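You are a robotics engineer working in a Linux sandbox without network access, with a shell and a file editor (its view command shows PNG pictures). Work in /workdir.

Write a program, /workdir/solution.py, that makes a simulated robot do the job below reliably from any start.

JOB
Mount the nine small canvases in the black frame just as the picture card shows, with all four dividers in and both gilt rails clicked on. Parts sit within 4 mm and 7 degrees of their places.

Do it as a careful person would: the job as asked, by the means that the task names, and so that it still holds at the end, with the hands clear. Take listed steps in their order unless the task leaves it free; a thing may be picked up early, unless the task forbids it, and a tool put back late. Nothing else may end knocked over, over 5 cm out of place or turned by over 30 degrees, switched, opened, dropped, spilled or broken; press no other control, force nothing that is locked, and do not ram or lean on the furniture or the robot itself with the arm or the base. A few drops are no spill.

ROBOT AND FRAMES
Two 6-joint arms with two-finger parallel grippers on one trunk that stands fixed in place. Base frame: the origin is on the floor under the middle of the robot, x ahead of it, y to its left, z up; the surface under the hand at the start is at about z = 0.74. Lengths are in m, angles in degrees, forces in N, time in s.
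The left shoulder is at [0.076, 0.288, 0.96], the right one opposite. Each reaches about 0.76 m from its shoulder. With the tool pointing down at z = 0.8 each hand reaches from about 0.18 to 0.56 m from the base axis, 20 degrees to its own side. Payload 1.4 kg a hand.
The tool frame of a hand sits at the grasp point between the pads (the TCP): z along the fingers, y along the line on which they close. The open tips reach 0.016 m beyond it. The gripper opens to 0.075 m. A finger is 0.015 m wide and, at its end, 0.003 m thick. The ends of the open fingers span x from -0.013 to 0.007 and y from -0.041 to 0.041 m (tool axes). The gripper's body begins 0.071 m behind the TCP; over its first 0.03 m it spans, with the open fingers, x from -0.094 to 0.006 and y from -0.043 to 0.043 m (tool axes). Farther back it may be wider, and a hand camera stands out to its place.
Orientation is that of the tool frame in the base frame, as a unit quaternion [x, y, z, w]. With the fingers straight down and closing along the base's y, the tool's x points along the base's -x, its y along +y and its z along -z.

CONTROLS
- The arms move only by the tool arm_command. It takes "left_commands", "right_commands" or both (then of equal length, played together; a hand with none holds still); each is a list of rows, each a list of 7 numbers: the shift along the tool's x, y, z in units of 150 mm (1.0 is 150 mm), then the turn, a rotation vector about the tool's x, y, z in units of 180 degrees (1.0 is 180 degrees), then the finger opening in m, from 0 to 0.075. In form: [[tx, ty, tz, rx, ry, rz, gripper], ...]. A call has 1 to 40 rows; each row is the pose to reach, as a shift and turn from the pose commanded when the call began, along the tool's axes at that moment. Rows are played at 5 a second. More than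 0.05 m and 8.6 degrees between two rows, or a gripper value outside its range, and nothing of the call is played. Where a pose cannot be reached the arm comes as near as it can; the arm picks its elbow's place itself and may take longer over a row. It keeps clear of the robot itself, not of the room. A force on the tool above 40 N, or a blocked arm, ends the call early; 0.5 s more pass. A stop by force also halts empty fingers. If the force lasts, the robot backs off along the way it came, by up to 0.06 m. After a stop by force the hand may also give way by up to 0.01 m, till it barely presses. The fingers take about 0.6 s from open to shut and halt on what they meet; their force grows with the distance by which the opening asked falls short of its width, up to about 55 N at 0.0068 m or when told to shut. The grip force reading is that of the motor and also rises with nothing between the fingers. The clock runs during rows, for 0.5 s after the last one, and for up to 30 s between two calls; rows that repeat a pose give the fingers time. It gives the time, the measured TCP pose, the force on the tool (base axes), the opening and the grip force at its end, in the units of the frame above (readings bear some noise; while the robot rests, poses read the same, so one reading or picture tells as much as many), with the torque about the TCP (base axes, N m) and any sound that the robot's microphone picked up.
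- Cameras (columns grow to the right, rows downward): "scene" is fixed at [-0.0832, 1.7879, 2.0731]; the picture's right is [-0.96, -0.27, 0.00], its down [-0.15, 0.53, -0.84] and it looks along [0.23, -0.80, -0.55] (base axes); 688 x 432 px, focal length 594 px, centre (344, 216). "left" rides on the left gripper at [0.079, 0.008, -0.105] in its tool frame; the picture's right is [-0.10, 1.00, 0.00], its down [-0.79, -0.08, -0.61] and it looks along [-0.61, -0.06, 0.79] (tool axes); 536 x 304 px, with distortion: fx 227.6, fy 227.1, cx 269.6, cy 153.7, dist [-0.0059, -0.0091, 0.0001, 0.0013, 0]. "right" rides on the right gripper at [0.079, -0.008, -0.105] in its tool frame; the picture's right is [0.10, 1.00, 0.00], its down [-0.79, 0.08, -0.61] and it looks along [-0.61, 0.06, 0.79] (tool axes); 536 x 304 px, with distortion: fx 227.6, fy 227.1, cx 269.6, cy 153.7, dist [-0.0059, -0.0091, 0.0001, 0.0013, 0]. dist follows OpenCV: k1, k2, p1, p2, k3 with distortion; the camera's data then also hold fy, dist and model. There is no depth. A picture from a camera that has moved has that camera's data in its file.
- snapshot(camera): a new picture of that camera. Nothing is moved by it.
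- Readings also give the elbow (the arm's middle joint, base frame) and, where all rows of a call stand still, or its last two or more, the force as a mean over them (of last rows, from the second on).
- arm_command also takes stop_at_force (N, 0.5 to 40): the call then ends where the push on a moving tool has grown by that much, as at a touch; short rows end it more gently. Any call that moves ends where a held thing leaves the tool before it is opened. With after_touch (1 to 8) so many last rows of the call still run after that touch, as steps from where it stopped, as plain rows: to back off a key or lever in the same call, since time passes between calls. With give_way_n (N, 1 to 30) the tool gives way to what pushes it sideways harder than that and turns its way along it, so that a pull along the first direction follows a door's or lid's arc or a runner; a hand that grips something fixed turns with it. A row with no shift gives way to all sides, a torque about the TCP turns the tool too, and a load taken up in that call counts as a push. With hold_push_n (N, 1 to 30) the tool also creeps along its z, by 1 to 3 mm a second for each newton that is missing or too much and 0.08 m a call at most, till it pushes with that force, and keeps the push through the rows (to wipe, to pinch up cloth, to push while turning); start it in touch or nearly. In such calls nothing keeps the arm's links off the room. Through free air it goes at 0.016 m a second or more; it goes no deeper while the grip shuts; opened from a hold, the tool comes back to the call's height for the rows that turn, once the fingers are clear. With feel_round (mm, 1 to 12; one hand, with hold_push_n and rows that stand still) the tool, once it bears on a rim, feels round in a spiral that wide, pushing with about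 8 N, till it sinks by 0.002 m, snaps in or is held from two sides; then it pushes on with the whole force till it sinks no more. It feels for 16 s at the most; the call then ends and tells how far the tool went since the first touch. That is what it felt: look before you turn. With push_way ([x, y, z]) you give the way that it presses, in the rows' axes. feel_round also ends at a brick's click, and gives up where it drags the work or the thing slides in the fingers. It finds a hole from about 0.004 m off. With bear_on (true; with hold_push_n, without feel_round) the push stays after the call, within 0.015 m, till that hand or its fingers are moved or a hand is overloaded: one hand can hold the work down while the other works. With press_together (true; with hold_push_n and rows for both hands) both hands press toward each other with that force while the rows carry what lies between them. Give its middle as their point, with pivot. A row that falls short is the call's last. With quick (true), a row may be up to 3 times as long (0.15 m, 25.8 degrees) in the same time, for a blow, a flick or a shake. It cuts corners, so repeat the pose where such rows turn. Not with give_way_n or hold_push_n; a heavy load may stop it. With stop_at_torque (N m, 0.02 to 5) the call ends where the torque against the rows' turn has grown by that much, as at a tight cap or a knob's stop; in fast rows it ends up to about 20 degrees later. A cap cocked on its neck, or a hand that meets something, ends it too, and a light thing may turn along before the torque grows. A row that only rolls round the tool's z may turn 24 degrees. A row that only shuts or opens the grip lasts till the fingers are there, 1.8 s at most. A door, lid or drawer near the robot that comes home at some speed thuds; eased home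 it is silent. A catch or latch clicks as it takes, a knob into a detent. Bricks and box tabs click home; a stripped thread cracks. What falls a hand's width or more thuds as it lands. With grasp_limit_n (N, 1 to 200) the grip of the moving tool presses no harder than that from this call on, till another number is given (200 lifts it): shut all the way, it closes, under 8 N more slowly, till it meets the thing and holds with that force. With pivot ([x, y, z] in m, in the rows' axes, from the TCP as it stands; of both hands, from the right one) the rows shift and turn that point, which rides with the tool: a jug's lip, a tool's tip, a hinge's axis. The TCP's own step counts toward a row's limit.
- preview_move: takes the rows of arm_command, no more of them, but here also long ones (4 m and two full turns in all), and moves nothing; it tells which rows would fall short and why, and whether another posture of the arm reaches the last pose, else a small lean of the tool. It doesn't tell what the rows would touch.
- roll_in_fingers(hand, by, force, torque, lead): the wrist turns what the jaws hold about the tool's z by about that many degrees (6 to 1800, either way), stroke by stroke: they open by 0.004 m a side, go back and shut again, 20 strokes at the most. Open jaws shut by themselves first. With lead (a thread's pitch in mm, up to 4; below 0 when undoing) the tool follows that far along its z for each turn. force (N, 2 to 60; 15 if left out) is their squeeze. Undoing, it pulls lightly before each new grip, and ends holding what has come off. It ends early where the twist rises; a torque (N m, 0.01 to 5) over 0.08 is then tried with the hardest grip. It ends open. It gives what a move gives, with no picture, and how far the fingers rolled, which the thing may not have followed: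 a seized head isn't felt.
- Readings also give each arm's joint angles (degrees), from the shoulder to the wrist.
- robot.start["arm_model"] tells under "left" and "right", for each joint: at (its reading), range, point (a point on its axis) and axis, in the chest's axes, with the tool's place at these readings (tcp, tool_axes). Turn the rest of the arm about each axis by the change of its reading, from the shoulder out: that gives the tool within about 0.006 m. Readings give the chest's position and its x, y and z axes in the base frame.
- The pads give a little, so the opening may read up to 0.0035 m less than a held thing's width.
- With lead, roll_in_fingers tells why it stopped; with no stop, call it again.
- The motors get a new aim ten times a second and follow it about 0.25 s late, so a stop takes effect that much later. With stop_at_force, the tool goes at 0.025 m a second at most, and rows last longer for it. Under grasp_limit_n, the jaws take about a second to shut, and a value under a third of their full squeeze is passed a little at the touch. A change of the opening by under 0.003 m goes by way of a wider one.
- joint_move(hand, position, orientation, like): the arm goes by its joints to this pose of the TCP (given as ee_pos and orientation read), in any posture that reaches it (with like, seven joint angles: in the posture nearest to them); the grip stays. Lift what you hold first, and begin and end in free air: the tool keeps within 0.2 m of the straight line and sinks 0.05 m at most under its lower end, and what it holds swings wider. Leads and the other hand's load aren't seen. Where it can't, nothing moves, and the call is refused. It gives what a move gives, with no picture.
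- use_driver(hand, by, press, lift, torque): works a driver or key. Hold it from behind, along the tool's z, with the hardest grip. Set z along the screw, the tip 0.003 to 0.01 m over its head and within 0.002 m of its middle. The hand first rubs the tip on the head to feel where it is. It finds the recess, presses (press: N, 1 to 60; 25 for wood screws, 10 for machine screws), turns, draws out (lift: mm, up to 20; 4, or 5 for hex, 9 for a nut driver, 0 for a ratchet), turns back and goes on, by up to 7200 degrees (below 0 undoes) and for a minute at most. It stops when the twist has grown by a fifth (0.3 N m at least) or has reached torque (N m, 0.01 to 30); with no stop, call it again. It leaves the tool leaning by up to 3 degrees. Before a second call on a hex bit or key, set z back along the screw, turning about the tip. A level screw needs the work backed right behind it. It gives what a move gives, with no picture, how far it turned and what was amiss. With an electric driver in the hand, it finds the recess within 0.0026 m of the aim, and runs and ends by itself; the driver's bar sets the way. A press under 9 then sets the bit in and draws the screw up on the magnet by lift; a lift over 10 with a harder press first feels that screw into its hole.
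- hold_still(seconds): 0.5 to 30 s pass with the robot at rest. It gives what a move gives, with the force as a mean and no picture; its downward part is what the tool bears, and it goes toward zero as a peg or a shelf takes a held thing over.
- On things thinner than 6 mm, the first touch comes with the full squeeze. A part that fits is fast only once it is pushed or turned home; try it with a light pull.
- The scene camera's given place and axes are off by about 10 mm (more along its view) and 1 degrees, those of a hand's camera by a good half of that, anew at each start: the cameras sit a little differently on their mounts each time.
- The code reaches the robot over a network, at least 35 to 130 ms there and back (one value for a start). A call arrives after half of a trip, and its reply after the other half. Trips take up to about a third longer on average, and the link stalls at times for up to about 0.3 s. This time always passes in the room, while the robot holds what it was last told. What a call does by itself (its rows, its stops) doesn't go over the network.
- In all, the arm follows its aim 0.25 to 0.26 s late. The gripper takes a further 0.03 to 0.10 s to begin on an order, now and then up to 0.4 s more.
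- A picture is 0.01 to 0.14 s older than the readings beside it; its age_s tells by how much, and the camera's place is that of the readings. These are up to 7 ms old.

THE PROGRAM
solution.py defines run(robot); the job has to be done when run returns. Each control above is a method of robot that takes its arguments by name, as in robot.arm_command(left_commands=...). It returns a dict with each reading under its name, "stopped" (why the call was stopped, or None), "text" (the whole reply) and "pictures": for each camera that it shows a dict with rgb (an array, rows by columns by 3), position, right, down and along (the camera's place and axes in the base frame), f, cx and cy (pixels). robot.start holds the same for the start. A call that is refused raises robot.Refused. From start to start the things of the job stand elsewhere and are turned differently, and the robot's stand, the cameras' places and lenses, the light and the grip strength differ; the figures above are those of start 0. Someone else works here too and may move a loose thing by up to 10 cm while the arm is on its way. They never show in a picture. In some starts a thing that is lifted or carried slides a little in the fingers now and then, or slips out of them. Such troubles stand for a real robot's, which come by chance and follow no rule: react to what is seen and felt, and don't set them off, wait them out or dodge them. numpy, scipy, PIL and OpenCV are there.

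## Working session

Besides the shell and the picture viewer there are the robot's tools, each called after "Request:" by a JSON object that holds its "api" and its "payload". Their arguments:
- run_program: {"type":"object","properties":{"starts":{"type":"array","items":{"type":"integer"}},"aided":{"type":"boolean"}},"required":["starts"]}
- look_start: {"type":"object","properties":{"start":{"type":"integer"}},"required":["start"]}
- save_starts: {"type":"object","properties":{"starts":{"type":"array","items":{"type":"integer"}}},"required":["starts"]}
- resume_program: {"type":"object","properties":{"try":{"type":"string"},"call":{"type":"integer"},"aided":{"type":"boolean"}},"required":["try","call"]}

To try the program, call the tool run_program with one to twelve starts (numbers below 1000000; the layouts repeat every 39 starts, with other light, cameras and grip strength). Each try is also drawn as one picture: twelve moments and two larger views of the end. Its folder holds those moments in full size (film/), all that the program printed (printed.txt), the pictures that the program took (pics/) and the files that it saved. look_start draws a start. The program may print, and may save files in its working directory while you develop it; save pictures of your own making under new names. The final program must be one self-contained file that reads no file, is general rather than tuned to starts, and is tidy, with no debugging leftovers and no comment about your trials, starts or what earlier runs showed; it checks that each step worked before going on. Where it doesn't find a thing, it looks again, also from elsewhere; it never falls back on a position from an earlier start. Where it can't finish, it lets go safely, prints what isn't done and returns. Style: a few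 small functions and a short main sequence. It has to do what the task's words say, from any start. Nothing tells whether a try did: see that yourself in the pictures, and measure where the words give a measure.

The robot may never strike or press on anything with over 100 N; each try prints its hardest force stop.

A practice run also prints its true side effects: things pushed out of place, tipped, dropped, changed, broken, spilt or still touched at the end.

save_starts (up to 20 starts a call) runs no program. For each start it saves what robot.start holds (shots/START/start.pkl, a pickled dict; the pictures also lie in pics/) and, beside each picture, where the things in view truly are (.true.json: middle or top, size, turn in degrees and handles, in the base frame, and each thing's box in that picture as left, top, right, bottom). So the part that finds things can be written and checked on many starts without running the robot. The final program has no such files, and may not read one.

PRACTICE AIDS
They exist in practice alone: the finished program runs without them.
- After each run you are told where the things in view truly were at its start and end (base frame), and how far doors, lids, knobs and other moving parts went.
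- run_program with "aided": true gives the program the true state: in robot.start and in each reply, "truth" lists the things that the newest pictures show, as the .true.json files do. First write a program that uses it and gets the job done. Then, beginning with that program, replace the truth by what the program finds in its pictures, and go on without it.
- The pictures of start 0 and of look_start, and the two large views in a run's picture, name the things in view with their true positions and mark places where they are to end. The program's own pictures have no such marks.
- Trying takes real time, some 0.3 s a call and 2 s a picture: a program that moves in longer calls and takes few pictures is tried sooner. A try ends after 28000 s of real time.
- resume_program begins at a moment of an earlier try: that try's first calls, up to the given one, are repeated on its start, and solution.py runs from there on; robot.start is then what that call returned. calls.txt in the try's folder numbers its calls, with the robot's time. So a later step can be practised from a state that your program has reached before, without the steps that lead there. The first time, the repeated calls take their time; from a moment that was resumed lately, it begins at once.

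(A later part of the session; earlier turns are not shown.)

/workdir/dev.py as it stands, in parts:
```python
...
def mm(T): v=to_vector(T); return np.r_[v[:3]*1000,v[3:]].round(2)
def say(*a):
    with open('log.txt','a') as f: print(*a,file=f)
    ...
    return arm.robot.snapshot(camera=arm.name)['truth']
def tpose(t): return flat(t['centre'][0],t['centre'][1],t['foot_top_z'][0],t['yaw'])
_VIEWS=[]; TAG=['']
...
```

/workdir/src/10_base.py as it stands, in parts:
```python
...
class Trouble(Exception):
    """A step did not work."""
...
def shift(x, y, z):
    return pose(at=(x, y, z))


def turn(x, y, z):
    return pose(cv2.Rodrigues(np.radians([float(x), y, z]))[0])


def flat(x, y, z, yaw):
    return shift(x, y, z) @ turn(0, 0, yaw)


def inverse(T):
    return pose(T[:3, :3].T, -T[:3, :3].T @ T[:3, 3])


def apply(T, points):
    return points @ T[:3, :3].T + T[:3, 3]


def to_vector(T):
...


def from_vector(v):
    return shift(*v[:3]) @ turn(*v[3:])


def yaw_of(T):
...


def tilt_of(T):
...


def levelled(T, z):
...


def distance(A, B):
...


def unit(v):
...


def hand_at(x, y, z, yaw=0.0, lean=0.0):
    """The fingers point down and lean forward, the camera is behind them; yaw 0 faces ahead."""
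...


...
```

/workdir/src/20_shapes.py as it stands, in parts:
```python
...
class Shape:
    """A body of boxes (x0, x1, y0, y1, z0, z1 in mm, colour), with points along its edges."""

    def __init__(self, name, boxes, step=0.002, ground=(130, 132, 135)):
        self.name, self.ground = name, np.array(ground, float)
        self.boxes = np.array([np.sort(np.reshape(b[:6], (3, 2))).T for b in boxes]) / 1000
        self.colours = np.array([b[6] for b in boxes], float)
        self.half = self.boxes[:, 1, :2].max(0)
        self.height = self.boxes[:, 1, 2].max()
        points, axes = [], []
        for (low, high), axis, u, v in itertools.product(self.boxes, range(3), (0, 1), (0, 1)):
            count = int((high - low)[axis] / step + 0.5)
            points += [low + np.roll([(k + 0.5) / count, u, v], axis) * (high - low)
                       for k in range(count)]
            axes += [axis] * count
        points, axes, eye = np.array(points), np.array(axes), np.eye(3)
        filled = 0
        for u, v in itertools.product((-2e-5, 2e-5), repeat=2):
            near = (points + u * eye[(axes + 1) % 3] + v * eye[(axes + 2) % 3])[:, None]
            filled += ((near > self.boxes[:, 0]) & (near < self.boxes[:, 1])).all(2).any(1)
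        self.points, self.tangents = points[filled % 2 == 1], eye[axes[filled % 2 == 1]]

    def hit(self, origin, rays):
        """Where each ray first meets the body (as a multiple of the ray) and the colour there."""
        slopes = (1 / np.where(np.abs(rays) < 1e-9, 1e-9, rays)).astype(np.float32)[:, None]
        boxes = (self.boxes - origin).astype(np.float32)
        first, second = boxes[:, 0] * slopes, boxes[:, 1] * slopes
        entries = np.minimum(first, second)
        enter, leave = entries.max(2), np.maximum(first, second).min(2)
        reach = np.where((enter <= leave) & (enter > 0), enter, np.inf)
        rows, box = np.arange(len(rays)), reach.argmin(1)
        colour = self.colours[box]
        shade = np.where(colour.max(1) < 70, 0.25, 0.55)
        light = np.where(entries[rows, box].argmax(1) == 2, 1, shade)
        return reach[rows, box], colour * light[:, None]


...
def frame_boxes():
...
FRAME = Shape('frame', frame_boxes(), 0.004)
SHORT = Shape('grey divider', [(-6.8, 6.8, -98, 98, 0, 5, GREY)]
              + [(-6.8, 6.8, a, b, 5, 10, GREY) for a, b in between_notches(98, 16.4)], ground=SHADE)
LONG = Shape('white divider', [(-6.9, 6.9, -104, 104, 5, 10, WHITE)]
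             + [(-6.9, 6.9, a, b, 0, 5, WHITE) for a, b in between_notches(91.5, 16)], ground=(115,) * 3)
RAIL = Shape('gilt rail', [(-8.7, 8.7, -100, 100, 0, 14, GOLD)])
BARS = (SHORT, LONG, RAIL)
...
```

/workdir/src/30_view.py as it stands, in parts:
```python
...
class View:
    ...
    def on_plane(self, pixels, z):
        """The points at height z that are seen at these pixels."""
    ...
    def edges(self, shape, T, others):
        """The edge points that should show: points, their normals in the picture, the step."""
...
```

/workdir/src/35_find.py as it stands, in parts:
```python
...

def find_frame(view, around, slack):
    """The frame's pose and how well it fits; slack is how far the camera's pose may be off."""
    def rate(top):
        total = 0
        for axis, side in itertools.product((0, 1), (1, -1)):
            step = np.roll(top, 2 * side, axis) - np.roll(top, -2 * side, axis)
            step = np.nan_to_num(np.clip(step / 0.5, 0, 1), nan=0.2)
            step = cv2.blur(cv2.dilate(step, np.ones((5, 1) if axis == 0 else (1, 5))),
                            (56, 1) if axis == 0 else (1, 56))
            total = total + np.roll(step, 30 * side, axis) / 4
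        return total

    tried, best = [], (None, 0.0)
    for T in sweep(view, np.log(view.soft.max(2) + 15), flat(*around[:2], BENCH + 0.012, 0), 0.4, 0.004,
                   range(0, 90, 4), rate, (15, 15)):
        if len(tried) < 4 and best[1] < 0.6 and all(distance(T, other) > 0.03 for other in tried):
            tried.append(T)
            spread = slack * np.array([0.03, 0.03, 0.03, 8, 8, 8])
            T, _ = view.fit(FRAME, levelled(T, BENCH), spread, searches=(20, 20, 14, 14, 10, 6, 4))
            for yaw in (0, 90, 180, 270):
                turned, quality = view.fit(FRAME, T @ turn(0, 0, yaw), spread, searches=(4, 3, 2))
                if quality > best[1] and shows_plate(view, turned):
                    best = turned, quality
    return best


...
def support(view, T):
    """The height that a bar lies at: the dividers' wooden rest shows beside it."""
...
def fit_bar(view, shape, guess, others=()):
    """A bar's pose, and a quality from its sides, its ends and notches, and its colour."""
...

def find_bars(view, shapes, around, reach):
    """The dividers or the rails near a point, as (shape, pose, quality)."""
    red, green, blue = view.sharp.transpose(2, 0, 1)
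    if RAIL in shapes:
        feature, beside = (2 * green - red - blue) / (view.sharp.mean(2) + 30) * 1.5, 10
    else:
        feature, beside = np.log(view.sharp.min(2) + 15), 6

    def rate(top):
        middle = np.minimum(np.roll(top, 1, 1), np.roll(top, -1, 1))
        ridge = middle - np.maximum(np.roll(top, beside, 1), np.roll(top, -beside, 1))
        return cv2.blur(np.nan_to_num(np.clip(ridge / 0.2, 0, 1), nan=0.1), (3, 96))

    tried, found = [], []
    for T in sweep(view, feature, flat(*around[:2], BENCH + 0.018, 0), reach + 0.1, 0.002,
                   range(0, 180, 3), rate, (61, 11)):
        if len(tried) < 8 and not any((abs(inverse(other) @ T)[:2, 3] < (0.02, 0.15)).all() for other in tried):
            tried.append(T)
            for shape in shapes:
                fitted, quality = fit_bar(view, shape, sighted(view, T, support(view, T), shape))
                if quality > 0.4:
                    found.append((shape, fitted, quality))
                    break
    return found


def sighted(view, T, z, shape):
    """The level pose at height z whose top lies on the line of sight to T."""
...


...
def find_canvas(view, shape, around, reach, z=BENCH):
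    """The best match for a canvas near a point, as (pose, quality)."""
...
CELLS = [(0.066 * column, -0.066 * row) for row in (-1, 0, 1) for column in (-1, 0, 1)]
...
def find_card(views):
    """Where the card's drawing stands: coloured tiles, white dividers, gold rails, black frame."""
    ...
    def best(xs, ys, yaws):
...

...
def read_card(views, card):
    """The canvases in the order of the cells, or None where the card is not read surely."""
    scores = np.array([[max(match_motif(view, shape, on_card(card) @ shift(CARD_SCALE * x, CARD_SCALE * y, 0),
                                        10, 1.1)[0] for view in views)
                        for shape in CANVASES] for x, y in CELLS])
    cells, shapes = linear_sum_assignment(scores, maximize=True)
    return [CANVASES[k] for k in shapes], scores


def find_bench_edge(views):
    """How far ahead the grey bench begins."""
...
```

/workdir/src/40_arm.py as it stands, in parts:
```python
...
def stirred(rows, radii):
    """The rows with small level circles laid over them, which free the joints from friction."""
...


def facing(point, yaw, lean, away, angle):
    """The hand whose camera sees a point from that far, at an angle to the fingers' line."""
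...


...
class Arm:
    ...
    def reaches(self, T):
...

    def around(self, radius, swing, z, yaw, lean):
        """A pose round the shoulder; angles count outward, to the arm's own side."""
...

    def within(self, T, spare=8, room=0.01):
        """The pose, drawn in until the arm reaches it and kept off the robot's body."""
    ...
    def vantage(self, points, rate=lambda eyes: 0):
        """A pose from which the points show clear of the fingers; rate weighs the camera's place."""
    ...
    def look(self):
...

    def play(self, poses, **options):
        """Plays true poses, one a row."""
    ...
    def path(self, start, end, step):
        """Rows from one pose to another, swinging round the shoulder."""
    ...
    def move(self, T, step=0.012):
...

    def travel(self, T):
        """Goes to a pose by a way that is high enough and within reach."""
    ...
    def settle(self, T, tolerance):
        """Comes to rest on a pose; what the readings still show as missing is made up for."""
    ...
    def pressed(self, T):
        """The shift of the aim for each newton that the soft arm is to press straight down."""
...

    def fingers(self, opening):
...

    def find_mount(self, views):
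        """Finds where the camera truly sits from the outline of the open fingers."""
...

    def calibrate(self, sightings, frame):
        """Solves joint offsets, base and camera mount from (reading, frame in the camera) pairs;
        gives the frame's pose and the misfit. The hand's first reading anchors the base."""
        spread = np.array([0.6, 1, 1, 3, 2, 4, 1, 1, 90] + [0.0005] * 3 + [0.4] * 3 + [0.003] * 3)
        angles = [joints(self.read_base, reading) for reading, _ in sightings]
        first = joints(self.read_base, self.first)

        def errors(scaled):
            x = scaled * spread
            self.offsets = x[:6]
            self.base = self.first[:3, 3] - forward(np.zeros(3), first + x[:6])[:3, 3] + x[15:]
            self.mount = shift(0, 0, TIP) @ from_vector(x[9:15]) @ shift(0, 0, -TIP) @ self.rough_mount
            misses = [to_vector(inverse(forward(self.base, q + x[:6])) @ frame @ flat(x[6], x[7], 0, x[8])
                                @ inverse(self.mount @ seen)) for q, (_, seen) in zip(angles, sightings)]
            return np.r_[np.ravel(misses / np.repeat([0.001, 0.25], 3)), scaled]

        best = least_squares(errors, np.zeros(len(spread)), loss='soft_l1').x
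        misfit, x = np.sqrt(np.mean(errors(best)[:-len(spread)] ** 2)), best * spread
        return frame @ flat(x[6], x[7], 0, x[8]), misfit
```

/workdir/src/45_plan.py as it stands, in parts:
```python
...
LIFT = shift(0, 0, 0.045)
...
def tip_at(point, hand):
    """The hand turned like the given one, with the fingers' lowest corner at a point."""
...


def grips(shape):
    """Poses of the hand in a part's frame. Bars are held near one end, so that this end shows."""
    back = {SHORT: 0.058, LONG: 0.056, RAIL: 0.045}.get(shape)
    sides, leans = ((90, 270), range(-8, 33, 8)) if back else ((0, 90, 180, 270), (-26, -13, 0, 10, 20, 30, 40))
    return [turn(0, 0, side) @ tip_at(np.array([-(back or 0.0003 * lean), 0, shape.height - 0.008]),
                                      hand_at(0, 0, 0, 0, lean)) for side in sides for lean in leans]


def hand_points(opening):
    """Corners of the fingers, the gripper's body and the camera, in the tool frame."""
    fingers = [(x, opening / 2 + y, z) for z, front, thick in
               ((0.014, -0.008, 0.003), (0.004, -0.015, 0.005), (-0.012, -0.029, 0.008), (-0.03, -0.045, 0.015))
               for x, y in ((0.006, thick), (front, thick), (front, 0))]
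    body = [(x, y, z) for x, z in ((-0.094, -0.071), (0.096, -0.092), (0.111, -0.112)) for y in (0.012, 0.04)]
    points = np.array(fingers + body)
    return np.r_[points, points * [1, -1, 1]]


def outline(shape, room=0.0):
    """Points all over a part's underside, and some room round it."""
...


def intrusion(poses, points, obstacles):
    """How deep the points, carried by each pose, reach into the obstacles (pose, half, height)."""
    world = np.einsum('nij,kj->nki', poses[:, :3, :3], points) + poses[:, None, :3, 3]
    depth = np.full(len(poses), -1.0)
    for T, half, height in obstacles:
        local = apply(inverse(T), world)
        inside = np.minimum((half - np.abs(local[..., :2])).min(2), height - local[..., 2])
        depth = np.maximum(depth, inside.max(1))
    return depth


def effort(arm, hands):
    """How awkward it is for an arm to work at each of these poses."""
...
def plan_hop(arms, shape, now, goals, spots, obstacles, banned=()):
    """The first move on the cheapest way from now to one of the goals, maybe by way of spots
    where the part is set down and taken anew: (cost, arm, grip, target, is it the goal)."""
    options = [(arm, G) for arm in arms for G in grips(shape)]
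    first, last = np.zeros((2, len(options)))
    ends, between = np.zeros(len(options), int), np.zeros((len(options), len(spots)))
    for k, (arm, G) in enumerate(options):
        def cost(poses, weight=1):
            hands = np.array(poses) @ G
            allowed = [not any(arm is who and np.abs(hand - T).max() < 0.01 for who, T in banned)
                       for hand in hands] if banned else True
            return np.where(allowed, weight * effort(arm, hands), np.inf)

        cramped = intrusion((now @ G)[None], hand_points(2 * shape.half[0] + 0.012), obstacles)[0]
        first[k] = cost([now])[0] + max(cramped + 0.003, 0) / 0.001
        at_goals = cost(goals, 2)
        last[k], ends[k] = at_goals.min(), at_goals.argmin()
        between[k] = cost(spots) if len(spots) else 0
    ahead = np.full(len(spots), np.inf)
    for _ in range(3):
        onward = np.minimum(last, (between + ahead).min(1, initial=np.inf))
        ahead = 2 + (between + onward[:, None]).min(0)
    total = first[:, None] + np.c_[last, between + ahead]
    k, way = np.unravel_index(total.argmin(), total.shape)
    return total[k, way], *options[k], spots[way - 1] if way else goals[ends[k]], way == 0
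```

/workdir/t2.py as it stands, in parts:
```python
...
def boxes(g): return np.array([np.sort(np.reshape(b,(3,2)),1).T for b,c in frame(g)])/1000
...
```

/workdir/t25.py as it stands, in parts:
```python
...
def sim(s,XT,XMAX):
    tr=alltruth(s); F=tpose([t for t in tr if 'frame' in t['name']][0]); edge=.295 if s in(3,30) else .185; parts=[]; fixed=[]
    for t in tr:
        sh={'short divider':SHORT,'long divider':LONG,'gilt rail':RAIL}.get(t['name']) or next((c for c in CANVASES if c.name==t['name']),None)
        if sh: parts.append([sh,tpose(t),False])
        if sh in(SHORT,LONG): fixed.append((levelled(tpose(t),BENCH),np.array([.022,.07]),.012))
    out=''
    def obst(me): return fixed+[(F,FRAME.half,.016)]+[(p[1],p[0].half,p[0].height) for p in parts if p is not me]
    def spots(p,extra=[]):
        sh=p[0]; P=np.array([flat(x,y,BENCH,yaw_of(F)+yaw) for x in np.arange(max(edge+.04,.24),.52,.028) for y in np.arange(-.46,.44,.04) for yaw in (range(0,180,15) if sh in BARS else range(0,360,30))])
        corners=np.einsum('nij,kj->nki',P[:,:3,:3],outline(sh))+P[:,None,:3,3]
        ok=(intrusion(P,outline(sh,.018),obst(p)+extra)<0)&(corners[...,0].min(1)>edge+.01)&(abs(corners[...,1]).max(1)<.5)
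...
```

View /workdir/v/a.png

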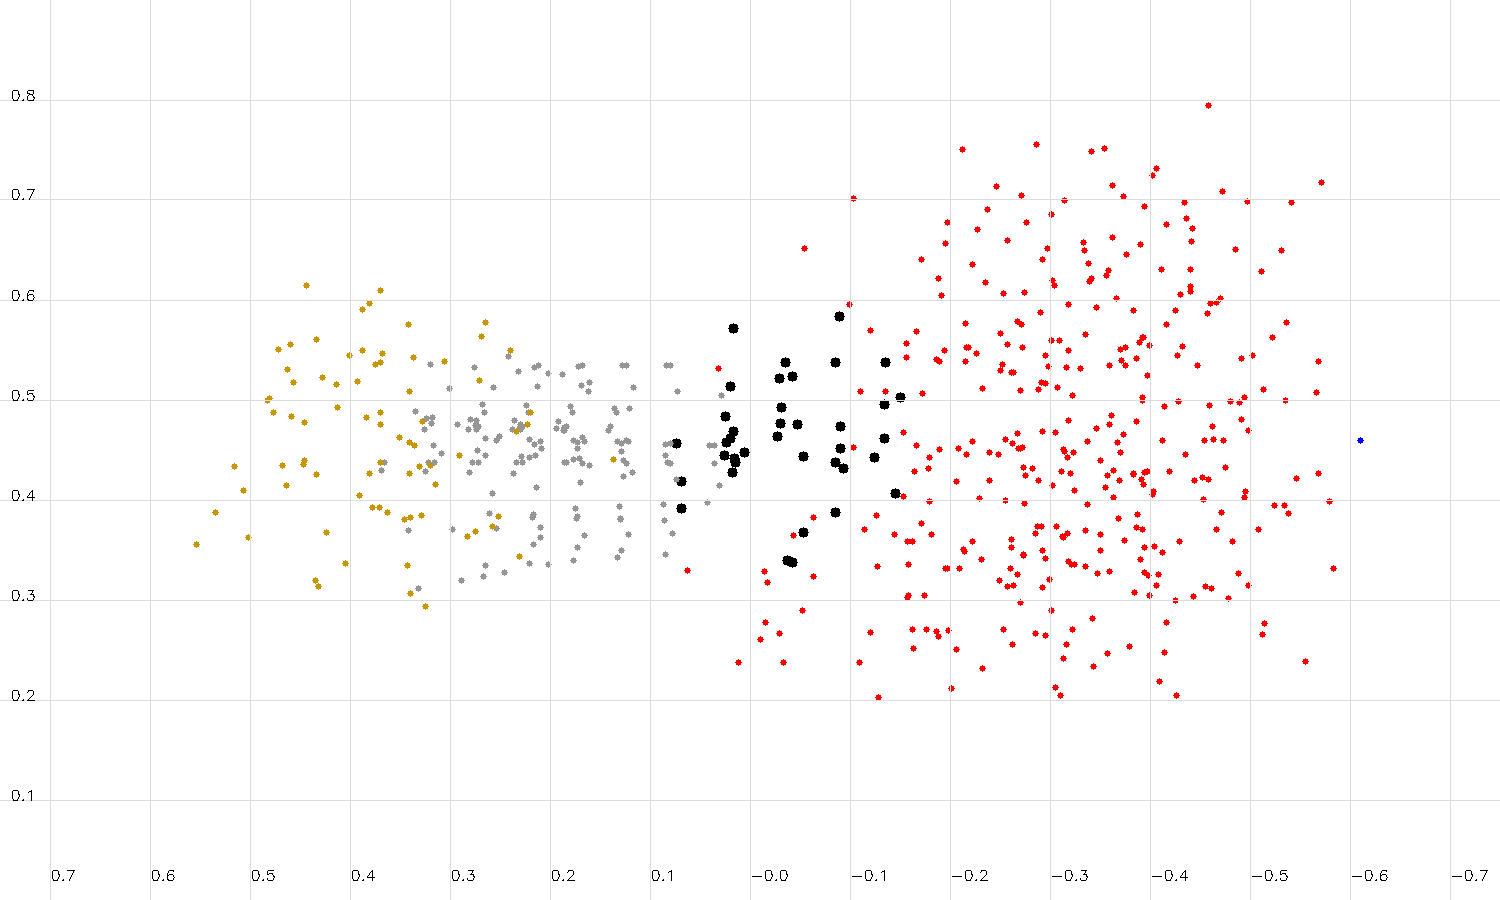

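```bash
cd /workdir; python3 - <<'E'
import re
p='src/20_shapes.py'; s=open(p).read()
s=s.replace('''    """A body of boxes (x0, x1, y0, y1, z0, z1 in mm, colour), with points along its edges."""

    def __init__(self, name, boxes, step=0.002, ground=(130, 132, 135)):
        self.name, self.ground = name, np.array(ground, float)
        self.boxes = np.array([np.sort(np.reshape(b[:6], (3, 2))).T for b in boxes]) / 1000
        self.colours = np.array([b[6] for b in boxes], float)
''','''    """A body of boxes (x0, x1, y0, y1, z0, z1 in mm, colour), with points along its edges.
    Loose boxes hide what is behind them but give no edges."""

    def __init__(self, name, boxes, step=0.002, ground=(130, 132, 135), loose=()):
        self.name, self.ground = name, np.array(ground, float)
        self.boxes = np.array([np.sort(np.reshape(b[:6], (3, 2))).T for b in [*boxes, *loose]]) / 1000
        self.colours = np.array([b[6] for b in [*boxes, *loose]], float)
''')
s=s.replace("in itertools.product(self.boxes, range(3), (0, 1), (0, 1)):","in itertools.product(self.boxes[:len(boxes)], range(3), (0, 1), (0, 1)):")
s=s.replace('''    def hit(self, origin, rays):''','''    def boxes_at(self, T):
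        """The boxes of the body where it lies square at a pose."""
        return [(*np.ravel(1000 * apply(T, box).T), colour) for box, colour in zip(self.boxes, self.colours)]

    def hit(self, origin, rays):''')
open(p,'w').write(s)
p='src/35_find.py'; s=open(p).read()
s=s.replace("def find_frame(view, around, slack):","def find_frame(view, body, around, slack):")
s=s.replace("view.fit(FRAME, levelled(T, BENCH)","view.fit(body, levelled(T, BENCH)").replace("view.fit(FRAME, T @ turn(0, 0, yaw)","view.fit(body, T @ turn(0, 0, yaw)")
s=s.replace("def find_bars(view, shapes, around, reach):","def find_bars(view, shapes, around, reach, heights=()):")
s=s.replace('''            for shape in shapes:
                fitted, quality = fit_bar(view, shape, sighted(view, T, support(view, T), shape))
''','''            for z, shape in itertools.product([support(view, T), *heights], shapes):
                fitted, quality = fit_bar(view, shape, sighted(view, T, z, shape))
''')
s=s.replace('''    return [CANVASES[k] for k in shapes], scores
''','''    say('card', scores[cells, shapes], np.sort(scores, 1)[:, -2])  # DEV
    rivals = scores[cells, shapes][:, None] + scores[cells, shapes] - scores[:, shapes] - scores[:, shapes].T
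    sure = (scores[cells, shapes] > 0.5).sum() >= 8 and rivals[~np.eye(9, dtype=bool)].min() > 0.15
    return [CANVASES[k] for k in shapes] if sure else None
''')
open(p,'w').write(s)
p='src/45_plan.py'; s=open(p).read()
s=s.replace('''    back = {SHORT''','''    if shape is FRAME:
        return [turn(0, 0, side) @ tip_at(np.array([along, rim, 0.009]), hand_at(0, 0, 0, 0, lean))
                for side in (0, 90, 180, 270) for rim in (-0.107, 0.107) for along in (-0.06, 0) for lean in (0, 16, 32)]
    back = {SHORT''')
s=s.replace("range(-8, 33, 8)","range(0, 33, 8)")
s=s.replace('''def hand_points(opening):''','''def width(shape):
    """What lies between the fingers."""
    return 0.0295 if shape is FRAME else 2 * shape.half[0]


def hand_points(opening):''')
s=s.replace("hand_points(2 * shape.half[0] + 0.012)","hand_points(width(shape) + 0.012)")
open(p,'w').write(s)
E
cat > src/50_bench.py <<'E'


# ---------------------------------------------------------------- what lies where

SEARCH = ((0.28, -45, 0.96, -30, 0), (0.42, -35, 0.96, -30, 0), (0.42, -25, 0.96, -10, 15),
          (0.22, -30, 0.96, -60, -8), (0.45, -40, 0.96, -45, 15))
SURVEY = ((0.28, -50, 0.94, -20, -8), (0.42, -30, 0.94, -15, 6), (0.42, -4, 0.94, 0, 6),
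          (0.42, 22, 0.94, 10, 6), (0.22, 40, 0.94, 10, -8), (0.2, -10, 0.94, 0, -8))
CLOSER = tuple((radius, swing, 0.88, swing + 30, lean) for radius, lean in ((0.5, 12), (0.36, 0), (0.24, -8))
               for swing in (-45, -15, 15))
CARD_VIEWS = ((0.33, -25, 1.02, -28, 45), (0.4, -35, 0.98, -20, 45), (0.4, -10, 1.0, -45, 45))
CALIBRATION = ((0, 0, 0.3), (-60, 0, 0.25), (-25, 22, 0.3), (0, 28, 0.42), (0, 10, 0.42), (0, 22, 0.24),
               (60, 0, 0.25), (0, 0, 0.21))
PARKED = (0.26, 55, 0.96, 55, 0)


class Part:
    """A loose part has a pose on the bench; a mounted one has a place in the frame."""

    def __init__(self, shape):
        self.shape, self.pose, self.place, self.quality, self.banned = shape, None, None, 0.0, []


class Bench:
    """The two arms and what they have seen of the frame, the card and the parts."""

    def __init__(self, robot):
        self.arms = self.left, self.right = Arm(robot, 'left', 1), Arm(robot, 'right', -1)
        self.parts = [Part(shape) for shape in (SHORT, SHORT, LONG, LONG, *CANVASES, RAIL, RAIL)]
        self.places = {SHORT: [flat(x, 0, 0.006, 0) for x in (-0.033, 0.033)],
                       LONG: [flat(0, y, 0.006, 90) for y in (-0.033, 0.033)],
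                       RAIL: [flat(x, 0, 0.016, 0) for x in (-0.107, 0.107)]}
        self.frame, self.body, self.fixed, self.edge, self.busy = None, FRAME, [], None, set(self.arms)

    def use(self, arm):
        """Parks the arms that are not this one."""
        for other in self.busy - {arm}:
            other.travel(other.around(*PARKED))
        self.busy = {arm} - {None}
        return arm

    def look_from(self, arm, choice):
        self.use(arm).travel(arm.within(arm.around(*choice)))
        return arm.look()

    def look_at(self, points, rate=lambda eyes: 0):
        """A picture of the points by the arm that sees them best."""
        arm = min(self.arms, key=lambda arm: np.linalg.norm(points.mean(0) - arm.base) - 0.15 * (arm in self.busy))
        self.use(arm).opening = 0
        arm.travel(arm.vantage(points, rate))
        return arm.look()

    def set_place(self, part, place):
        """Notes that a part is mounted, or no longer; the frame's model then shows that."""
        part.place, bars, canvases = place, frame_boxes(), []
        for other in self.parts:
            if other.place is not None:
                (bars if other.shape in BARS else canvases).extend(other.shape.boxes_at(other.place))
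        self.body = Shape('frame', bars, 0.004, loose=canvases)

    def loose(self, but=None):
        return [part for part in self.parts if part.place is None and part.pose is not None and part is not but]

    def scene(self, part):
        """The bodies that may lie beside a part or hide it."""
        return [(self.body, self.frame)] + [(other.shape, other.pose) for other in self.loose(part)
                                            if distance(other.pose, part.pose) < 0.15]

    def obstacles(self, but=None):
        return (self.fixed + [(part.pose, part.shape.half, part.shape.height) for part in self.loose(but)]
                + [(self.frame @ part.place, part.shape.half, part.shape.height)
                   for part in self.parts if part.place is not None])

    def free_spots(self, part, avoid=()):
        """Poses where a part may be set down: on the bench, and for bars on the frame's rim."""
        shape = part.shape
        poses = np.array([flat(x, y, BENCH, yaw_of(self.frame) + yaw)
                          for x in np.arange(max(self.edge + 0.04, 0.24), 0.52, 0.028)
                          for y in np.arange(-0.46, 0.44, 0.04)
                          for yaw in (range(0, 180, 15) if shape in BARS else range(0, 360, 30))])
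        obstacles = self.obstacles(part) + [(T, FRAME.half, FRAME.height) for T in (self.frame, *avoid)]
        points = np.einsum('nij,kj->nki', poses[:, :3, :3], outline(shape)) + poses[:, None, :3, 3]
        free = ((intrusion(poses, outline(shape, 0.018), obstacles) < 0)
                & (points[..., 0].min(1) > self.edge + 0.01) & (np.abs(points[..., 1]).max(1) < 0.5))
        rims = [self.frame @ flat(0, y, 0.016, 90) for y in (-0.111, 0.111) if shape in BARS and not len(avoid)]
        return list(poses[free]) + [T for T in rims if all(distance(T, other.pose) > 0.05 for other in self.loose(part))]

    def calibrate(self, arm):
        """Finds the frame, and from many views of it how the arm and its camera truly stand."""
        TAG[0] = 'calibrate'  # DEV
        views = [self.look_from(arm, choice) for choice in SEARCH[:3]]
        arm.find_mount(views)
        arm.opening = 0
        for view in itertools.chain(views, (self.look_from(arm, choice) for choice in 2 * SEARCH)):
            frame, quality = find_frame(view, FRAME, view.on_plane([268, 110], BENCH)[0], 1)
            if quality < 0.6:
                continue
            centre, sightings, misfit = frame[:3, 3], [], np.inf
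            bearing = np.degrees(np.arctan2(*(centre - arm.base)[1::-1]))
            for yaw, lean, away in CALIBRATION:
                arm.travel(arm.within(facing(centre, bearing + yaw, lean, away, 28)))
                view = arm.look()
                seen, quality = (view.fit(FRAME, frame, [0.015] * 3 + [4] * 3, (), (16, 10, 6, 4, 3, 2))
                                 if sightings else find_frame(view, FRAME, centre, 1))
                if quality > 0.5:
                    sightings.append((arm.reading, inverse(view.camera) @ seen))
                    frame, misfit = arm.calibrate(sightings, levelled(frame if sightings[1:] else seen, BENCH))
            say('calibrate', arm.name, len(sightings), '%.2f' % misfit, arm.offsets, mm(frame))  # DEV
            if len(sightings) >= 6 and misfit < 2.5:
                self.frame = frame
                return
        raise Trouble(f'the {arm.name} camera does not find the frame')

    def see_frame(self, view, held=()):
        """Corrects the frame's pose from a picture; tells whether it is where it was thought."""
        seen, quality = view.fit(self.body, self.frame, [0.005, 0.005, 0.004, 1, 1, 1.5], held)
        say('    frame %.2f' % quality, mm(inverse(self.frame) @ seen))  # DEV
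        if quality > 0.5:
            self.frame = seen
        return quality > 0.5

    def find_frame_again(self, arm):
        """Looks for the frame from above; what the hand holds stays in it."""
        TAG[0] = 'frame again'  # DEV
        for choice in 2 * SEARCH:
            view = self.look_from(arm, choice)
            frame, quality = find_frame(view, self.body, self.frame[:3, 3], 0.2)
            say('  frame again %.2f' % quality)  # DEV
            if quality > 0.55:
                self.frame = frame
                return
        raise Trouble('the frame is not found')

    def read_card(self):
        TAG[0] = 'card'  # DEV
        views = []
        for choice in CARD_VIEWS:
            views += [self.look_from(arm, choice) for arm in (self.right, self.left)]
            card = find_card(views)
            order = read_card(views, card)
            if order:
                self.places.update({shape: [flat(*cell, 0.006, 0)] for shape, cell in zip(order, CELLS)})
                self.fixed.append((card @ shift(0.056, 0.018, 0), np.array([0.21, 0.098]), 0.265))
                return
        raise Trouble('the picture card is not read')

    def detect(self, view, parts, heights=()):
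        """Looks for these parts in a picture, and keeps the best sighting of each."""
        middle, shapes = view.on_plane([268, 90], BENCH)[0], {part.shape for part in parts}
        found = [(shape, *find_canvas(view, shape, middle, 0.35, z))
                 for shape in CANVASES if shape in shapes for z in (BENCH, *heights)]
        for kinds in ((SHORT, LONG), (RAIL,)):
            found += find_bars(view, kinds, middle, 0.3, heights) if shapes & set(kinds) else []
        for shape, T, quality in sorted(found, key=lambda item: -item[2]):
            if (quality < (0.4 if shape in BARS else 0.7) or abs(T[1, 3]) > 0.68
                    or intrusion(T[None], np.zeros((1, 3)), self.fixed[:1])[0] > 0.03):
                continue
            rivals = [part for part in self.parts if shape in BARS and part.shape in BARS and part.pose is not None
                      and same_bar(part.pose if part.place is None else self.frame @ part.place, T)]
            mine = [part for part in parts if part.shape is shape]
            if mine and all(part in parts and part.quality < quality for part in rivals):
                for part in rivals:
                    part.pose, part.quality = None, 0.0
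                part = min(mine, key=lambda part: part.quality)
                if quality > part.quality:
                    part.pose, part.quality = T, quality

    def survey(self):
        """Finds the parts, the rest under the dividers and the bench's near edge."""
        TAG[0] = 'survey'  # DEV
        views = []
        for arm in self.arms:
            for choice in SURVEY:
                views.append(self.look_from(arm, choice))
                self.detect(views[-1], [part for part in self.parts if part.quality < 0.85 and
                                        (part.pose is None or (part.shape in BARS) == (arm is self.left))])
        self.edge = find_bench_edge(views)
        for part in self.parts:
            if part.pose is None:
                self.locate(part)
            if part.shape in BARS and part.pose[2, 3] > BENCH + 0.007:
                self.fixed.append((levelled(part.pose, BENCH), np.array([0.022, 0.07]), 0.012))
            report(self, part, views)  # DEV

    def locate(self, part, *hints):
        """Looks for a part that is not where it was thought: near the hints first, then all over."""
        TAG[0] = 'locate'  # DEV
        square = np.array([(x, y, 0) for x in (-0.11, 0.11) for y in (-0.11, 0.11)])
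        part.pose, part.quality = None, 0.0
        for view in itertools.chain((self.look_at(square + (*T[:2, 3], BENCH)) for T in hints),
                                    (self.look_from(arm, choice) for choices in (SURVEY, CLOSER)
                                     for arm in sorted(self.arms, key=lambda arm: arm not in self.busy) for choice in choices)):
            self.detect(view, [part], BENCH + np.array([0.008, 0.016, 0.028]))
            if part.pose is not None:
                say('  located', part.shape.name, mm(part.pose), '%.2f' % part.quality)  # DEV
                return
        raise Trouble(f'a {part.shape.name} is not found')


def same_bar(A, B):
    between = inverse(A) @ B
    return abs(between[0, 3]) < 0.014 and abs(between[1, 3]) < 0.12 and abs(between[0, 0]) > 0.9
E
cat > src/60_job.py <<'E'


# ---------------------------------------------------------------- handling the parts

# A stroke is a list of (rows, across, height over the rim, roll, pitch, push, stir, sweep) in mm,
# degrees and N. A divider dips one lower edge into its slots and is led against their walls.
DIVIDER_STROKE = ((0, -2, 5, 10, 0, 0, 3, 0), (6, -2, -1, 10, 1.5, 0.5, 3, 0), (7, -2, -2, 10, 2.2, 1, 2, 5),
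                  (7, -1, -2, 10, 2.6, 1, 2, 5), (12, 6, -3, 10, 3.5, 1.5, 2, 4), (9, 3, -6, 2, 4.2, 2.5, 3, 3),
                  (6, 0, -10, 0, 4.5, 3, 3, 0), (3, 0, -10, 0, 4.5, 2, 0, 0))
CANVAS_STROKE = ((0, 0, 4, 0, 0, 0, 3, 0), (9, 0, -3, 0, 0, 0, 4, 0), (9, 0, -10, 0, 0, 1.5, 5, 0),
                 (3, 0, -10, 0, 0, 1, 0, 0))
RAIL_STROKE = ((0, 0, 4, 0, 0, 0, 3, 0), (9, 0, -2, 0, 0.7, 0, 4, 0), (12, 0, -7, 0, 1.5, 1.5, 5, 0),
               (9, 0, -7, 0, 2, 8, 4, 0), (3, 0, -7, 0, 2, 8, 0, 0), (3, 0, -7, 0, 2, 1, 0, 0))
STROKES = {SHORT: (0.01, DIVIDER_STROKE), LONG: (0.005, DIVIDER_STROKE), RAIL: (0.007, RAIL_STROKE)}


class Hold:
    """A part in a hand. Its axes are turned so that x points the way that the hand faces."""

    def __init__(self, arm, part, grip):
        self.arm, self.part, self.shape = arm, part, part.shape
        self.facing = turn(0, 0, 90 * round(yaw_of(grip) / 90))
        self.in_hand = inverse(grip)

    @property
    def pose(self):
        return self.arm.hand @ self.in_hand

    def hand_for(self, T):
        return T @ inverse(self.in_hand)

    def spread(self, along, across, up, roll, pitch, yaw):
        crosswise = abs(self.facing[0, 0]) < 0.5
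        return (across, along, up, pitch, roll, yaw) if crosswise else (along, across, up, roll, pitch, yaw)

    def see(self, view, others):
        """Corrects how the part lies in the fingers from a picture."""
        if abs(self.arm.gap - width(self.shape) + 0.001) > 0.0035:
            raise Trouble(f'the {self.shape.name} is not in the fingers')
        spread = self.spread(0.002, 0.001, 0.0003, 0.3, 0.3, 1) if self.shape in BARS else self.spread(0.002, 0.001, 0.001, 0.5, 2, 1)
        seen, quality = view.fit(self.shape, self.pose, spread, others, (8, 5, 3, 2, 2))
        say('    held %.2f' % quality, mm(inverse(self.pose @ self.facing) @ seen @ self.facing), 'n', view.n)  # DEV
        if quality > 0.4:
            self.in_hand = inverse(view.hand) @ seen

    def level(self):
        """Takes the part to have turned level between the pads, as it does when pressed down."""
        about = levelled(self.arm.hand, self.arm.hand[2, 3] - 0.012)
        pitch = to_vector(inverse(about) @ self.pose @ self.facing)[4]
        self.in_hand = inverse(self.arm.hand) @ about @ turn(0, -pitch, 0) @ inverse(about) @ self.pose

    def release(self):
        self.arm.fingers(width(self.shape) + 0.006)
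        self.part.pose = self.pose
        self.arm.move(LIFT @ self.arm.goal)


def see_loose(bench, view, part):
    """Corrects a loose part's pose from close by; tells whether it was seen."""
    if part.shape in BARS:
        seen, quality = fit_bar(view, part.shape, part.pose, bench.scene(part))
    else:
        seen, quality = find_canvas(view, part.shape, part.pose[:3, 3], 0.06, part.pose[2, 3])
    say('    loose %.2f' % quality, seen is not None and mm(inverse(part.pose) @ seen), 'n', view.n)  # DEV
    if quality > (0.3 if part.shape in BARS else 0.55):
        part.pose = seen
        return True
    return False


def pick(bench, arm, part, grip):
    """Takes a part and lifts it; gives None where it turns out to lie elsewhere."""
    TAG[0] = 'pick ' + part.shape.name  # DEV
    shape, planned = part.shape, part.pose
    openings = width(shape) + np.array([0.018, 0.012, 0.007])
    depths = [intrusion((planned @ grip)[None], hand_points(o), bench.obstacles(part))[0] for o in openings]
    bench.use(arm).opening = openings[np.argmin(np.maximum(depths, -0.003))]
    arm.travel(LIFT @ planned @ grip)
    if not see_loose(bench, arm.look(), part):
        bench.locate(part, planned)
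        return None
    if np.abs(part.pose - planned)[:3].max() > 0.15 or distance(part.pose, planned) > 0.012:
        return None
    hold = Hold(arm, part, grip)
    for _ in range(2):
        arm.settle(levelled(part.pose, max(part.pose[2, 3], BENCH - 0.003)) @ grip, 0.0015)
        view = arm.look()
        seen, quality = view.fit(shape, part.pose, (0.003, 0.003, 0.002, 0.3, 0.3, 2), bench.scene(part), (6, 4, 2, 2))
        miss = to_vector(inverse(arm.hand @ inverse(grip) @ hold.facing) @ (seen if quality > 0.4 else part.pose) @ hold.facing)
        say('    at %.2f' % quality, mm(from_vector(miss)), 'n', view.n)  # DEV
        if np.abs(miss[:3]).max() < 0.003:
            break
        part.pose = seen
    hold.in_hand = inverse(grip) @ hold.facing @ from_vector(miss * [1, 0, 1, 0, 1, 0]) @ inverse(hold.facing)
    arm.fingers(0)
    arm.move(LIFT @ arm.goal)
    hold.see(arm.look(), bench.scene(part))
    return hold


def line_up(bench, hold, place, tolerance):
    """Brings the held part to a pose in the frame by sight; tells whether the frame was there."""
    arm = hold.arm
    for attempt in range(4):
        view = arm.look()
        if not bench.see_frame(view, [(hold.shape, hold.pose)]):
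            return False
        hold.see(view, [(bench.body, bench.frame)])
        miss = to_vector(inverse(bench.frame @ place) @ hold.pose)
        say('   line up', attempt, mm(from_vector(miss)))  # DEV
        if np.hypot(*miss[:2]) < tolerance and abs(miss[2]) < 0.002 and abs(np.radians(miss[5])) * hold.shape.half[1] < tolerance:
            break
        arm.settle(hold.hand_for(bench.frame @ place), 0.6 * tolerance)
    return True


def set_down(bench, hold, spot):
    """Sets the held part down on the bench or the frame's rim."""
    TAG[0] = 'set down ' + hold.shape.name  # DEV
    arm, on_rim = hold.arm, spot[2, 3] > BENCH + 0.008
    arm.travel(hold.hand_for(LIFT @ spot))
    if on_rim:
        place = inverse(bench.frame) @ spot
        if not line_up(bench, hold, shift(0, 0, 0.008) @ place, 0.002):
            bench.find_frame_again(arm)
            return set_down(bench, hold, best_spot(bench, hold))
        spot = bench.frame @ place
    else:
        arm.settle(hold.hand_for(shift(0, 0, 0.008) @ spot), 0.003)
    down = hold.hand_for(spot)
    arm.play(stirred(arm.path(arm.goal, shift(*1.5 * arm.pressed(down)) @ down, 0.002), [0.003] * 20) + [down] * 2)
    say('   set down', mm(inverse(spot) @ hold.pose))  # DEV
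    hold.release()
    hold.part.pose = levelled(hold.part.pose, spot[2, 3])


def best_spot(bench, hold):
    spots = np.array(bench.free_spots(hold.part))
    return spots[np.argmin(effort(hold.arm, hold.hand_for(spots)) + 5 * np.linalg.norm(spots[:, :3, 3] - hold.pose[:3, 3], axis=1))]


def insert(bench, hold, place):
    """Lines the held part up with its place and works it in; tells whether it went down."""
    TAG[0] = 'insert ' + hold.shape.name  # DEV
    arm, (rim, keys) = hold.arm, STROKES.get(hold.shape, (0.01, CANVAS_STROKE))
    rows = np.concatenate([np.linspace(a[1:], b[1:], b[0] + 1)[:-1] for a, b in zip(keys, keys[1:])])
    wall = np.sign(apply(inverse(bench.frame @ place @ hold.facing), arm.base)[1])
    pivot = shift((inverse(hold.in_hand @ hold.facing))[0, 3], wall * hold.shape.half[0], 0.005 * (hold.shape is LONG))
    arm.travel(hold.hand_for(LIFT @ bench.frame @ place))
    for attempt in range(2 if keys is DIVIDER_STROKE else 3):
        way = [place @ hold.facing @ shift(sweep / 1000 * np.sin(k * 0.9), wall * across / 1000, max(rim + height / 1000, 0))
               @ pivot @ turn(-wall * roll, pitch, 0) @ inverse(pivot) @ inverse(hold.facing)
               for k, (across, height, roll, pitch, _, _, sweep) in enumerate(rows)]
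        if attempt:
            arm.move(hold.hand_for(shift(0, 0, 0.006) @ bench.frame @ way[0]))
        if not line_up(bench, hold, way[0], 0.0007):
            arm.move(LIFT @ arm.goal)
            bench.find_frame_again(arm)
            return False
        give, arm.heard = arm.pressed(arm.hand), ''
        hands = [shift(*push * give) @ hold.hand_for(bench.frame @ T) for T, push in zip(way, rows[:, 4])]
        arm.play(stirred(hands, rows[:, 5] / 1000 * (1 + attempt / 2)))
        hold.level()
        view = arm.look()
        bench.see_frame(view, [(hold.shape, hold.pose)])
        miss = to_vector(inverse(bench.frame @ place @ hold.facing) @ hold.pose @ hold.facing)
        say('   stroke', attempt, mm(from_vector(miss)), arm.heard, truth_in_frame(view, hold.shape, place), 'n', view.n)  # DEV
        if miss[2] < 0.45 * rim:
            return True
    arm.move(LIFT @ arm.goal)
    return False


def sits(bench, part, place):
    """Whether a part is seen to sit in its place: a part that lies too high shows off to a side."""
    TAG[0] = 'check ' + part.shape.name  # DEV
    shape = part.shape
    points = apply(bench.frame @ place, outline(shape, 0.015))
    for side in (1, -1) if shape in BARS else (0,):
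        across = (bench.frame @ place)[:3, 0] * side
        view = bench.look_at(points, lambda eyes: 4 * abs(side) * np.abs(unit(eyes) @ across - 0.5))
        if not bench.see_frame(view, [(shape, bench.frame @ place)]):
            return False
        seat, others = bench.frame @ place, [(bench.body, bench.frame)]
        if shape in BARS:
            seen, quality = view.fit(shape, seat, (0.004, 0.002, 0.0001, 0.05, 0.05, 2), others, (8, 5, 3, 2))
        else:
            seen, quality = view.fit(shape, seat, (0.003, 0.003, 0.004, 5, 5, 3), others, (8, 5, 3, 2))
        corners = np.array([(x, y, shape.height) for x in (-shape.half[0], shape.half[0]) for y in (-shape.half[1], shape.half[1])])
        off = np.abs(apply(inverse(seat) @ seen, corners) - corners).max(0)
        say('   sits %.2f' % quality, off * 1000, 'obl %.2f' % (unit(view.camera[:3, 3] - seat[:3, 3]) @ seat[:3, 0]), truth_in_frame(view, shape, place), 'n', view.n)  # DEV
        if quality < 0.4 or (off[0] > 0.0018 if shape in BARS else off.max() > 0.003):
            return False
    return True


def fetch(bench, part):
    """Draws a canvas that is too far to grasp nearer, with the shut fingers on its top."""
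    TAG[0] = 'fetch ' + part.shape.name  # DEV
    arm = min(bench.arms, key=lambda arm: np.linalg.norm(part.pose[:3, 3] - arm.base))
    if not see_loose(bench, bench.look_at(apply(part.pose, outline(part.shape, 0.03))), part):
        return bench.locate(part, part.pose)
    bench.use(arm).opening = 0
    out = (part.pose[:3, 3] - arm.base) * [1, 1, 0]
    bearing, length = np.degrees(np.arctan2(out[1], out[0])), min(np.linalg.norm(out) - 0.53, 0.1)
    top = part.pose[:3, 3] + (0, 0, part.shape.height) - 0.006 * unit(out)
    hands = np.array([tip_at(top, hand_at(0, 0, 0, bearing, lean) @ turn(0, 0, roll))
                      for lean in range(20, 71, 5) for roll in (-90, 0, 90)])
    depth = intrusion(hands, hand_points(0)[-12:], bench.obstacles(part) + [(flat(0, 0, BENCH, 0), 9, 0.02)])
    cost = np.maximum(12 - np.minimum(arm.reaches(hands), arm.reaches(LIFT @ hands)), 0) + 100 * (depth > 0) + np.arange(len(hands)) / 30
    hand = hands[cost.argmin()]
    say('   fetch', mm(part.pose), cost.min(), cost.argmin(), arm.reaches(hand))  # DEV
    arm.travel(LIFT @ hand)
    arm.settle(shift(0, 0, 0.008) @ hand, 0.003)
    start, end = (shift(*2 * arm.pressed(T)) @ T for T in (hand, shift(*-length * unit(out)) @ hand))
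    arm.play(arm.path(arm.goal, start, 0.006) + [start] * 2 + arm.path(start, end, 0.006) + [end] * 2)
    arm.move(LIFT @ shift(*-length * unit(out)) @ hand)
    bench.locate(part, shift(*-length * unit(out)) @ part.pose)


def goals(bench, part):
    """The places in the frame that are open for a part."""
    taken = [other.place for other in bench.parts if other.place is not None and other.shape is part.shape]
    return [place @ turn(0, 0, yaw) for place in bench.places[part.shape] for yaw in ((0, 180) if part.shape in BARS else (0,))
            if all(distance(place, other) > 0.01 for other in taken)]


def plan(bench, part, targets, spots):
    frame = [(bench.frame, FRAME.half, FRAME.height)] * (part.pose[2, 3] < BENCH + 0.004)
    return plan_hop(bench.arms, part.shape, part.pose, targets, spots, bench.obstacles(part) + frame, part.banned)


def mount(bench, part):
    """Brings one part into its place, in as many moves and attempts as it takes."""
    for _ in range(14):
        cost, arm, grip, target, final = plan(bench, part, [bench.frame @ T for T in goals(bench, part)], bench.free_spots(part))
        say('%.0f' % arm.reply['time_s'], 'PLAN', part.shape.name, '%.1f' % cost, arm.name, 'side %.0f lean %.0f' % (yaw_of(grip), 180 - tilt_of(grip)), mm(part.pose)[[0, 1, 2, 5]], mm(target)[[0, 1, 2, 5]], final)  # DEV
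        try:
            if cost > 16 and part.shape in CANVASES and np.linalg.norm((part.pose[:3, 3] - bench.right.base)[:2]) > 0.6:
                fetch(bench, part)
                continue
            if cost == np.inf:
                break
            place = min(goals(bench, part), key=lambda T: np.abs(bench.frame @ T - target).sum())
            hold = pick(bench, arm, part, grip)
            if hold and not final:
                set_down(bench, hold, target)
            elif hold and not insert(bench, hold, place):
                set_down(bench, hold, best_spot(bench, hold))
            elif hold:
                hold.release()
                if sits(bench, part, place):
                    return bench.set_place(part, place)
        except Trouble as trouble:
            say('  TROUBLE', trouble)  # DEV
            arm.fingers(arm.gap + 0.008)
            where = arm.hand
            arm.move(arm.within(LIFT @ arm.hand))
            bench.locate(part, where, part.pose)
    raise Trouble(f'a {part.shape.name} does not go into its place')


def draw_frame_near(bench):
    """Slides the frame to where both arms work well, after clearing its way."""
    for _ in range(12):
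        frame, x = bench.frame, max(0.38, bench.edge + 0.11)
        if x - 0.025 < frame[0, 3] < x + 0.04:
            return
        options = []
        for y in np.arange(-0.06, 0.061, 0.02):
            way = np.array([shift(share * (x - frame[0, 3]), share * y, 0) @ frame for share in np.linspace(0.3, 1, 5)])
            blocking = [part for part in bench.loose() if part.pose[2, 3] < BENCH + 0.007
                        and intrusion(way, outline(FRAME, 0.008), [(part.pose, part.shape.half, part.shape.height)]).max() > 0]
            blocked = intrusion(way, outline(FRAME, 0.008), bench.fixed).max() > 0
            options.append((len(blocking) + abs(way[-1, 1, 3] + 0.01) / 0.04 + 100 * blocked, way, blocking))
        _, way, blocking = min(options, key=lambda option: option[0])
        say('DRAW', mm(frame), mm(way[-1]), [part.shape.name for part in blocking])  # DEV
        if blocking:
            part = min(blocking, key=lambda part: part.pose[1, 3])
            _, arm, grip, spot, _ = plan(bench, part, bench.free_spots(part, way), [])
            hold = pick(bench, arm, part, grip)
            if hold:
                set_down(bench, hold, spot)
            continue
        TAG[0] = 'draw frame'  # DEV
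        _, arm, grip, _, _ = plan_hop(bench.arms, FRAME, frame, way[-1:], [], bench.obstacles())
        bench.use(arm).opening = width(FRAME) + 0.014
        arm.travel(LIFT @ frame @ grip)
        if not bench.see_frame(arm.look()):
            bench.find_frame_again(arm)
            continue
        arm.settle(levelled(bench.frame, bench.frame[2, 3]) @ grip, 0.002)
        arm.fingers(0)
        in_hand = inverse(arm.hand) @ bench.frame
        arm.play([shift(*share * (way[-1] - frame)[:3, 3]) @ arm.goal for share in [*np.linspace(0, 1, 25), 1, 1]])
        arm.fingers(width(FRAME) + 0.014)
        bench.frame = levelled(arm.hand @ in_hand, BENCH)
        arm.move(LIFT @ arm.goal)
        if not bench.see_frame(arm.look()):
            bench.find_frame_again(arm)


def run(robot):
    bench = Bench(robot)
    for arm in bench.arms:
        bench.calibrate(arm)
    bench.read_card()
    bench.survey()
    draw_frame_near(bench)
    for part in sorted(bench.parts, key=lambda part: (SHORT, LONG, None, RAIL).index(part.shape if part.shape in BARS else None)
                       + (part.shape in CANVASES) * 0.5 * np.linalg.norm(part.pose[:3, 3] - bench.right.base)):
        mount(bench, part)
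    bench.use(None)
E
cat >> dev.py <<'E'
def truth_in_frame(view,shape,place):
    if not getattr(view,'truth',None): return ''
    try:
        F=tpose([t for t in view.truth if 'frame' in t['name']][0]); S=F@place
        nm={SHORT:'short divider',LONG:'long divider'}.get(shape,shape.name)
        t=min((t for t in view.truth if t['name']==nm),key=lambda t:np.linalg.norm(t['centre']-S[:3,3]))
        d=apply(inverse(S),np.array(t['centre']))*1000
        return 'TRUE(%.0f %.0f z %.0f..%.0f yaw %.0f)'%(d[0],d[1],(t['foot_top_z'][0]-BENCH-place[2,3])*1000,(t['foot_top_z'][1]-BENCH-place[2,3]-shape.height)*1000,(t['yaw']-yaw_of(S)+90)%180-90)
    except Exception as e: return 'TRUE?'
def report(bench,part,vs):
    nm={SHORT:'short divider',LONG:'long divider'}.get(part.shape,part.shape.name)
    ts=[t for v in vs for t in (v.truth or []) if t['name']==nm]
    if not ts: return say('  seen',nm,'%.2f'%part.quality,mm(part.pose)[[0,1,2,5]])
    t=min(ts,key=lambda t:np.linalg.norm(t['centre']-part.pose[:3,3])); e=mm(inverse(tpose(t))@part.pose)[[0,1,2,5]]
    say('  seen',nm,'%.2f'%part.quality,mm(part.pose)[[0,1,2,5]].round(0),'err',e.round(0))
_note=Arm.note
def _n(self,reply):
    _note(self,reply)
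    t=[l for l in reply.get('text','').split('\n') if l.strip() and not l.startswith(('left','right','time','chest'))]
    if t and reply is not self.robot.start: say('   TEXT',self.name,' | '.join(t)[:400])
Arm.note=_n
_run=run
def run(robot):
    import traceback
    try: _run(robot)
    except Exception: say(traceback.format_exc()); print('FAILED',traceback.format_exc()[-300:])
    say('END cpu %.0f'%time.process_time())
E
echo "exec(open('/workdir/dev.py').read())" > solution.py; python3 -c "exec(open('solution.py').read()); print(FRAME.points.shape)"
```

```text
(1316, 3)
```

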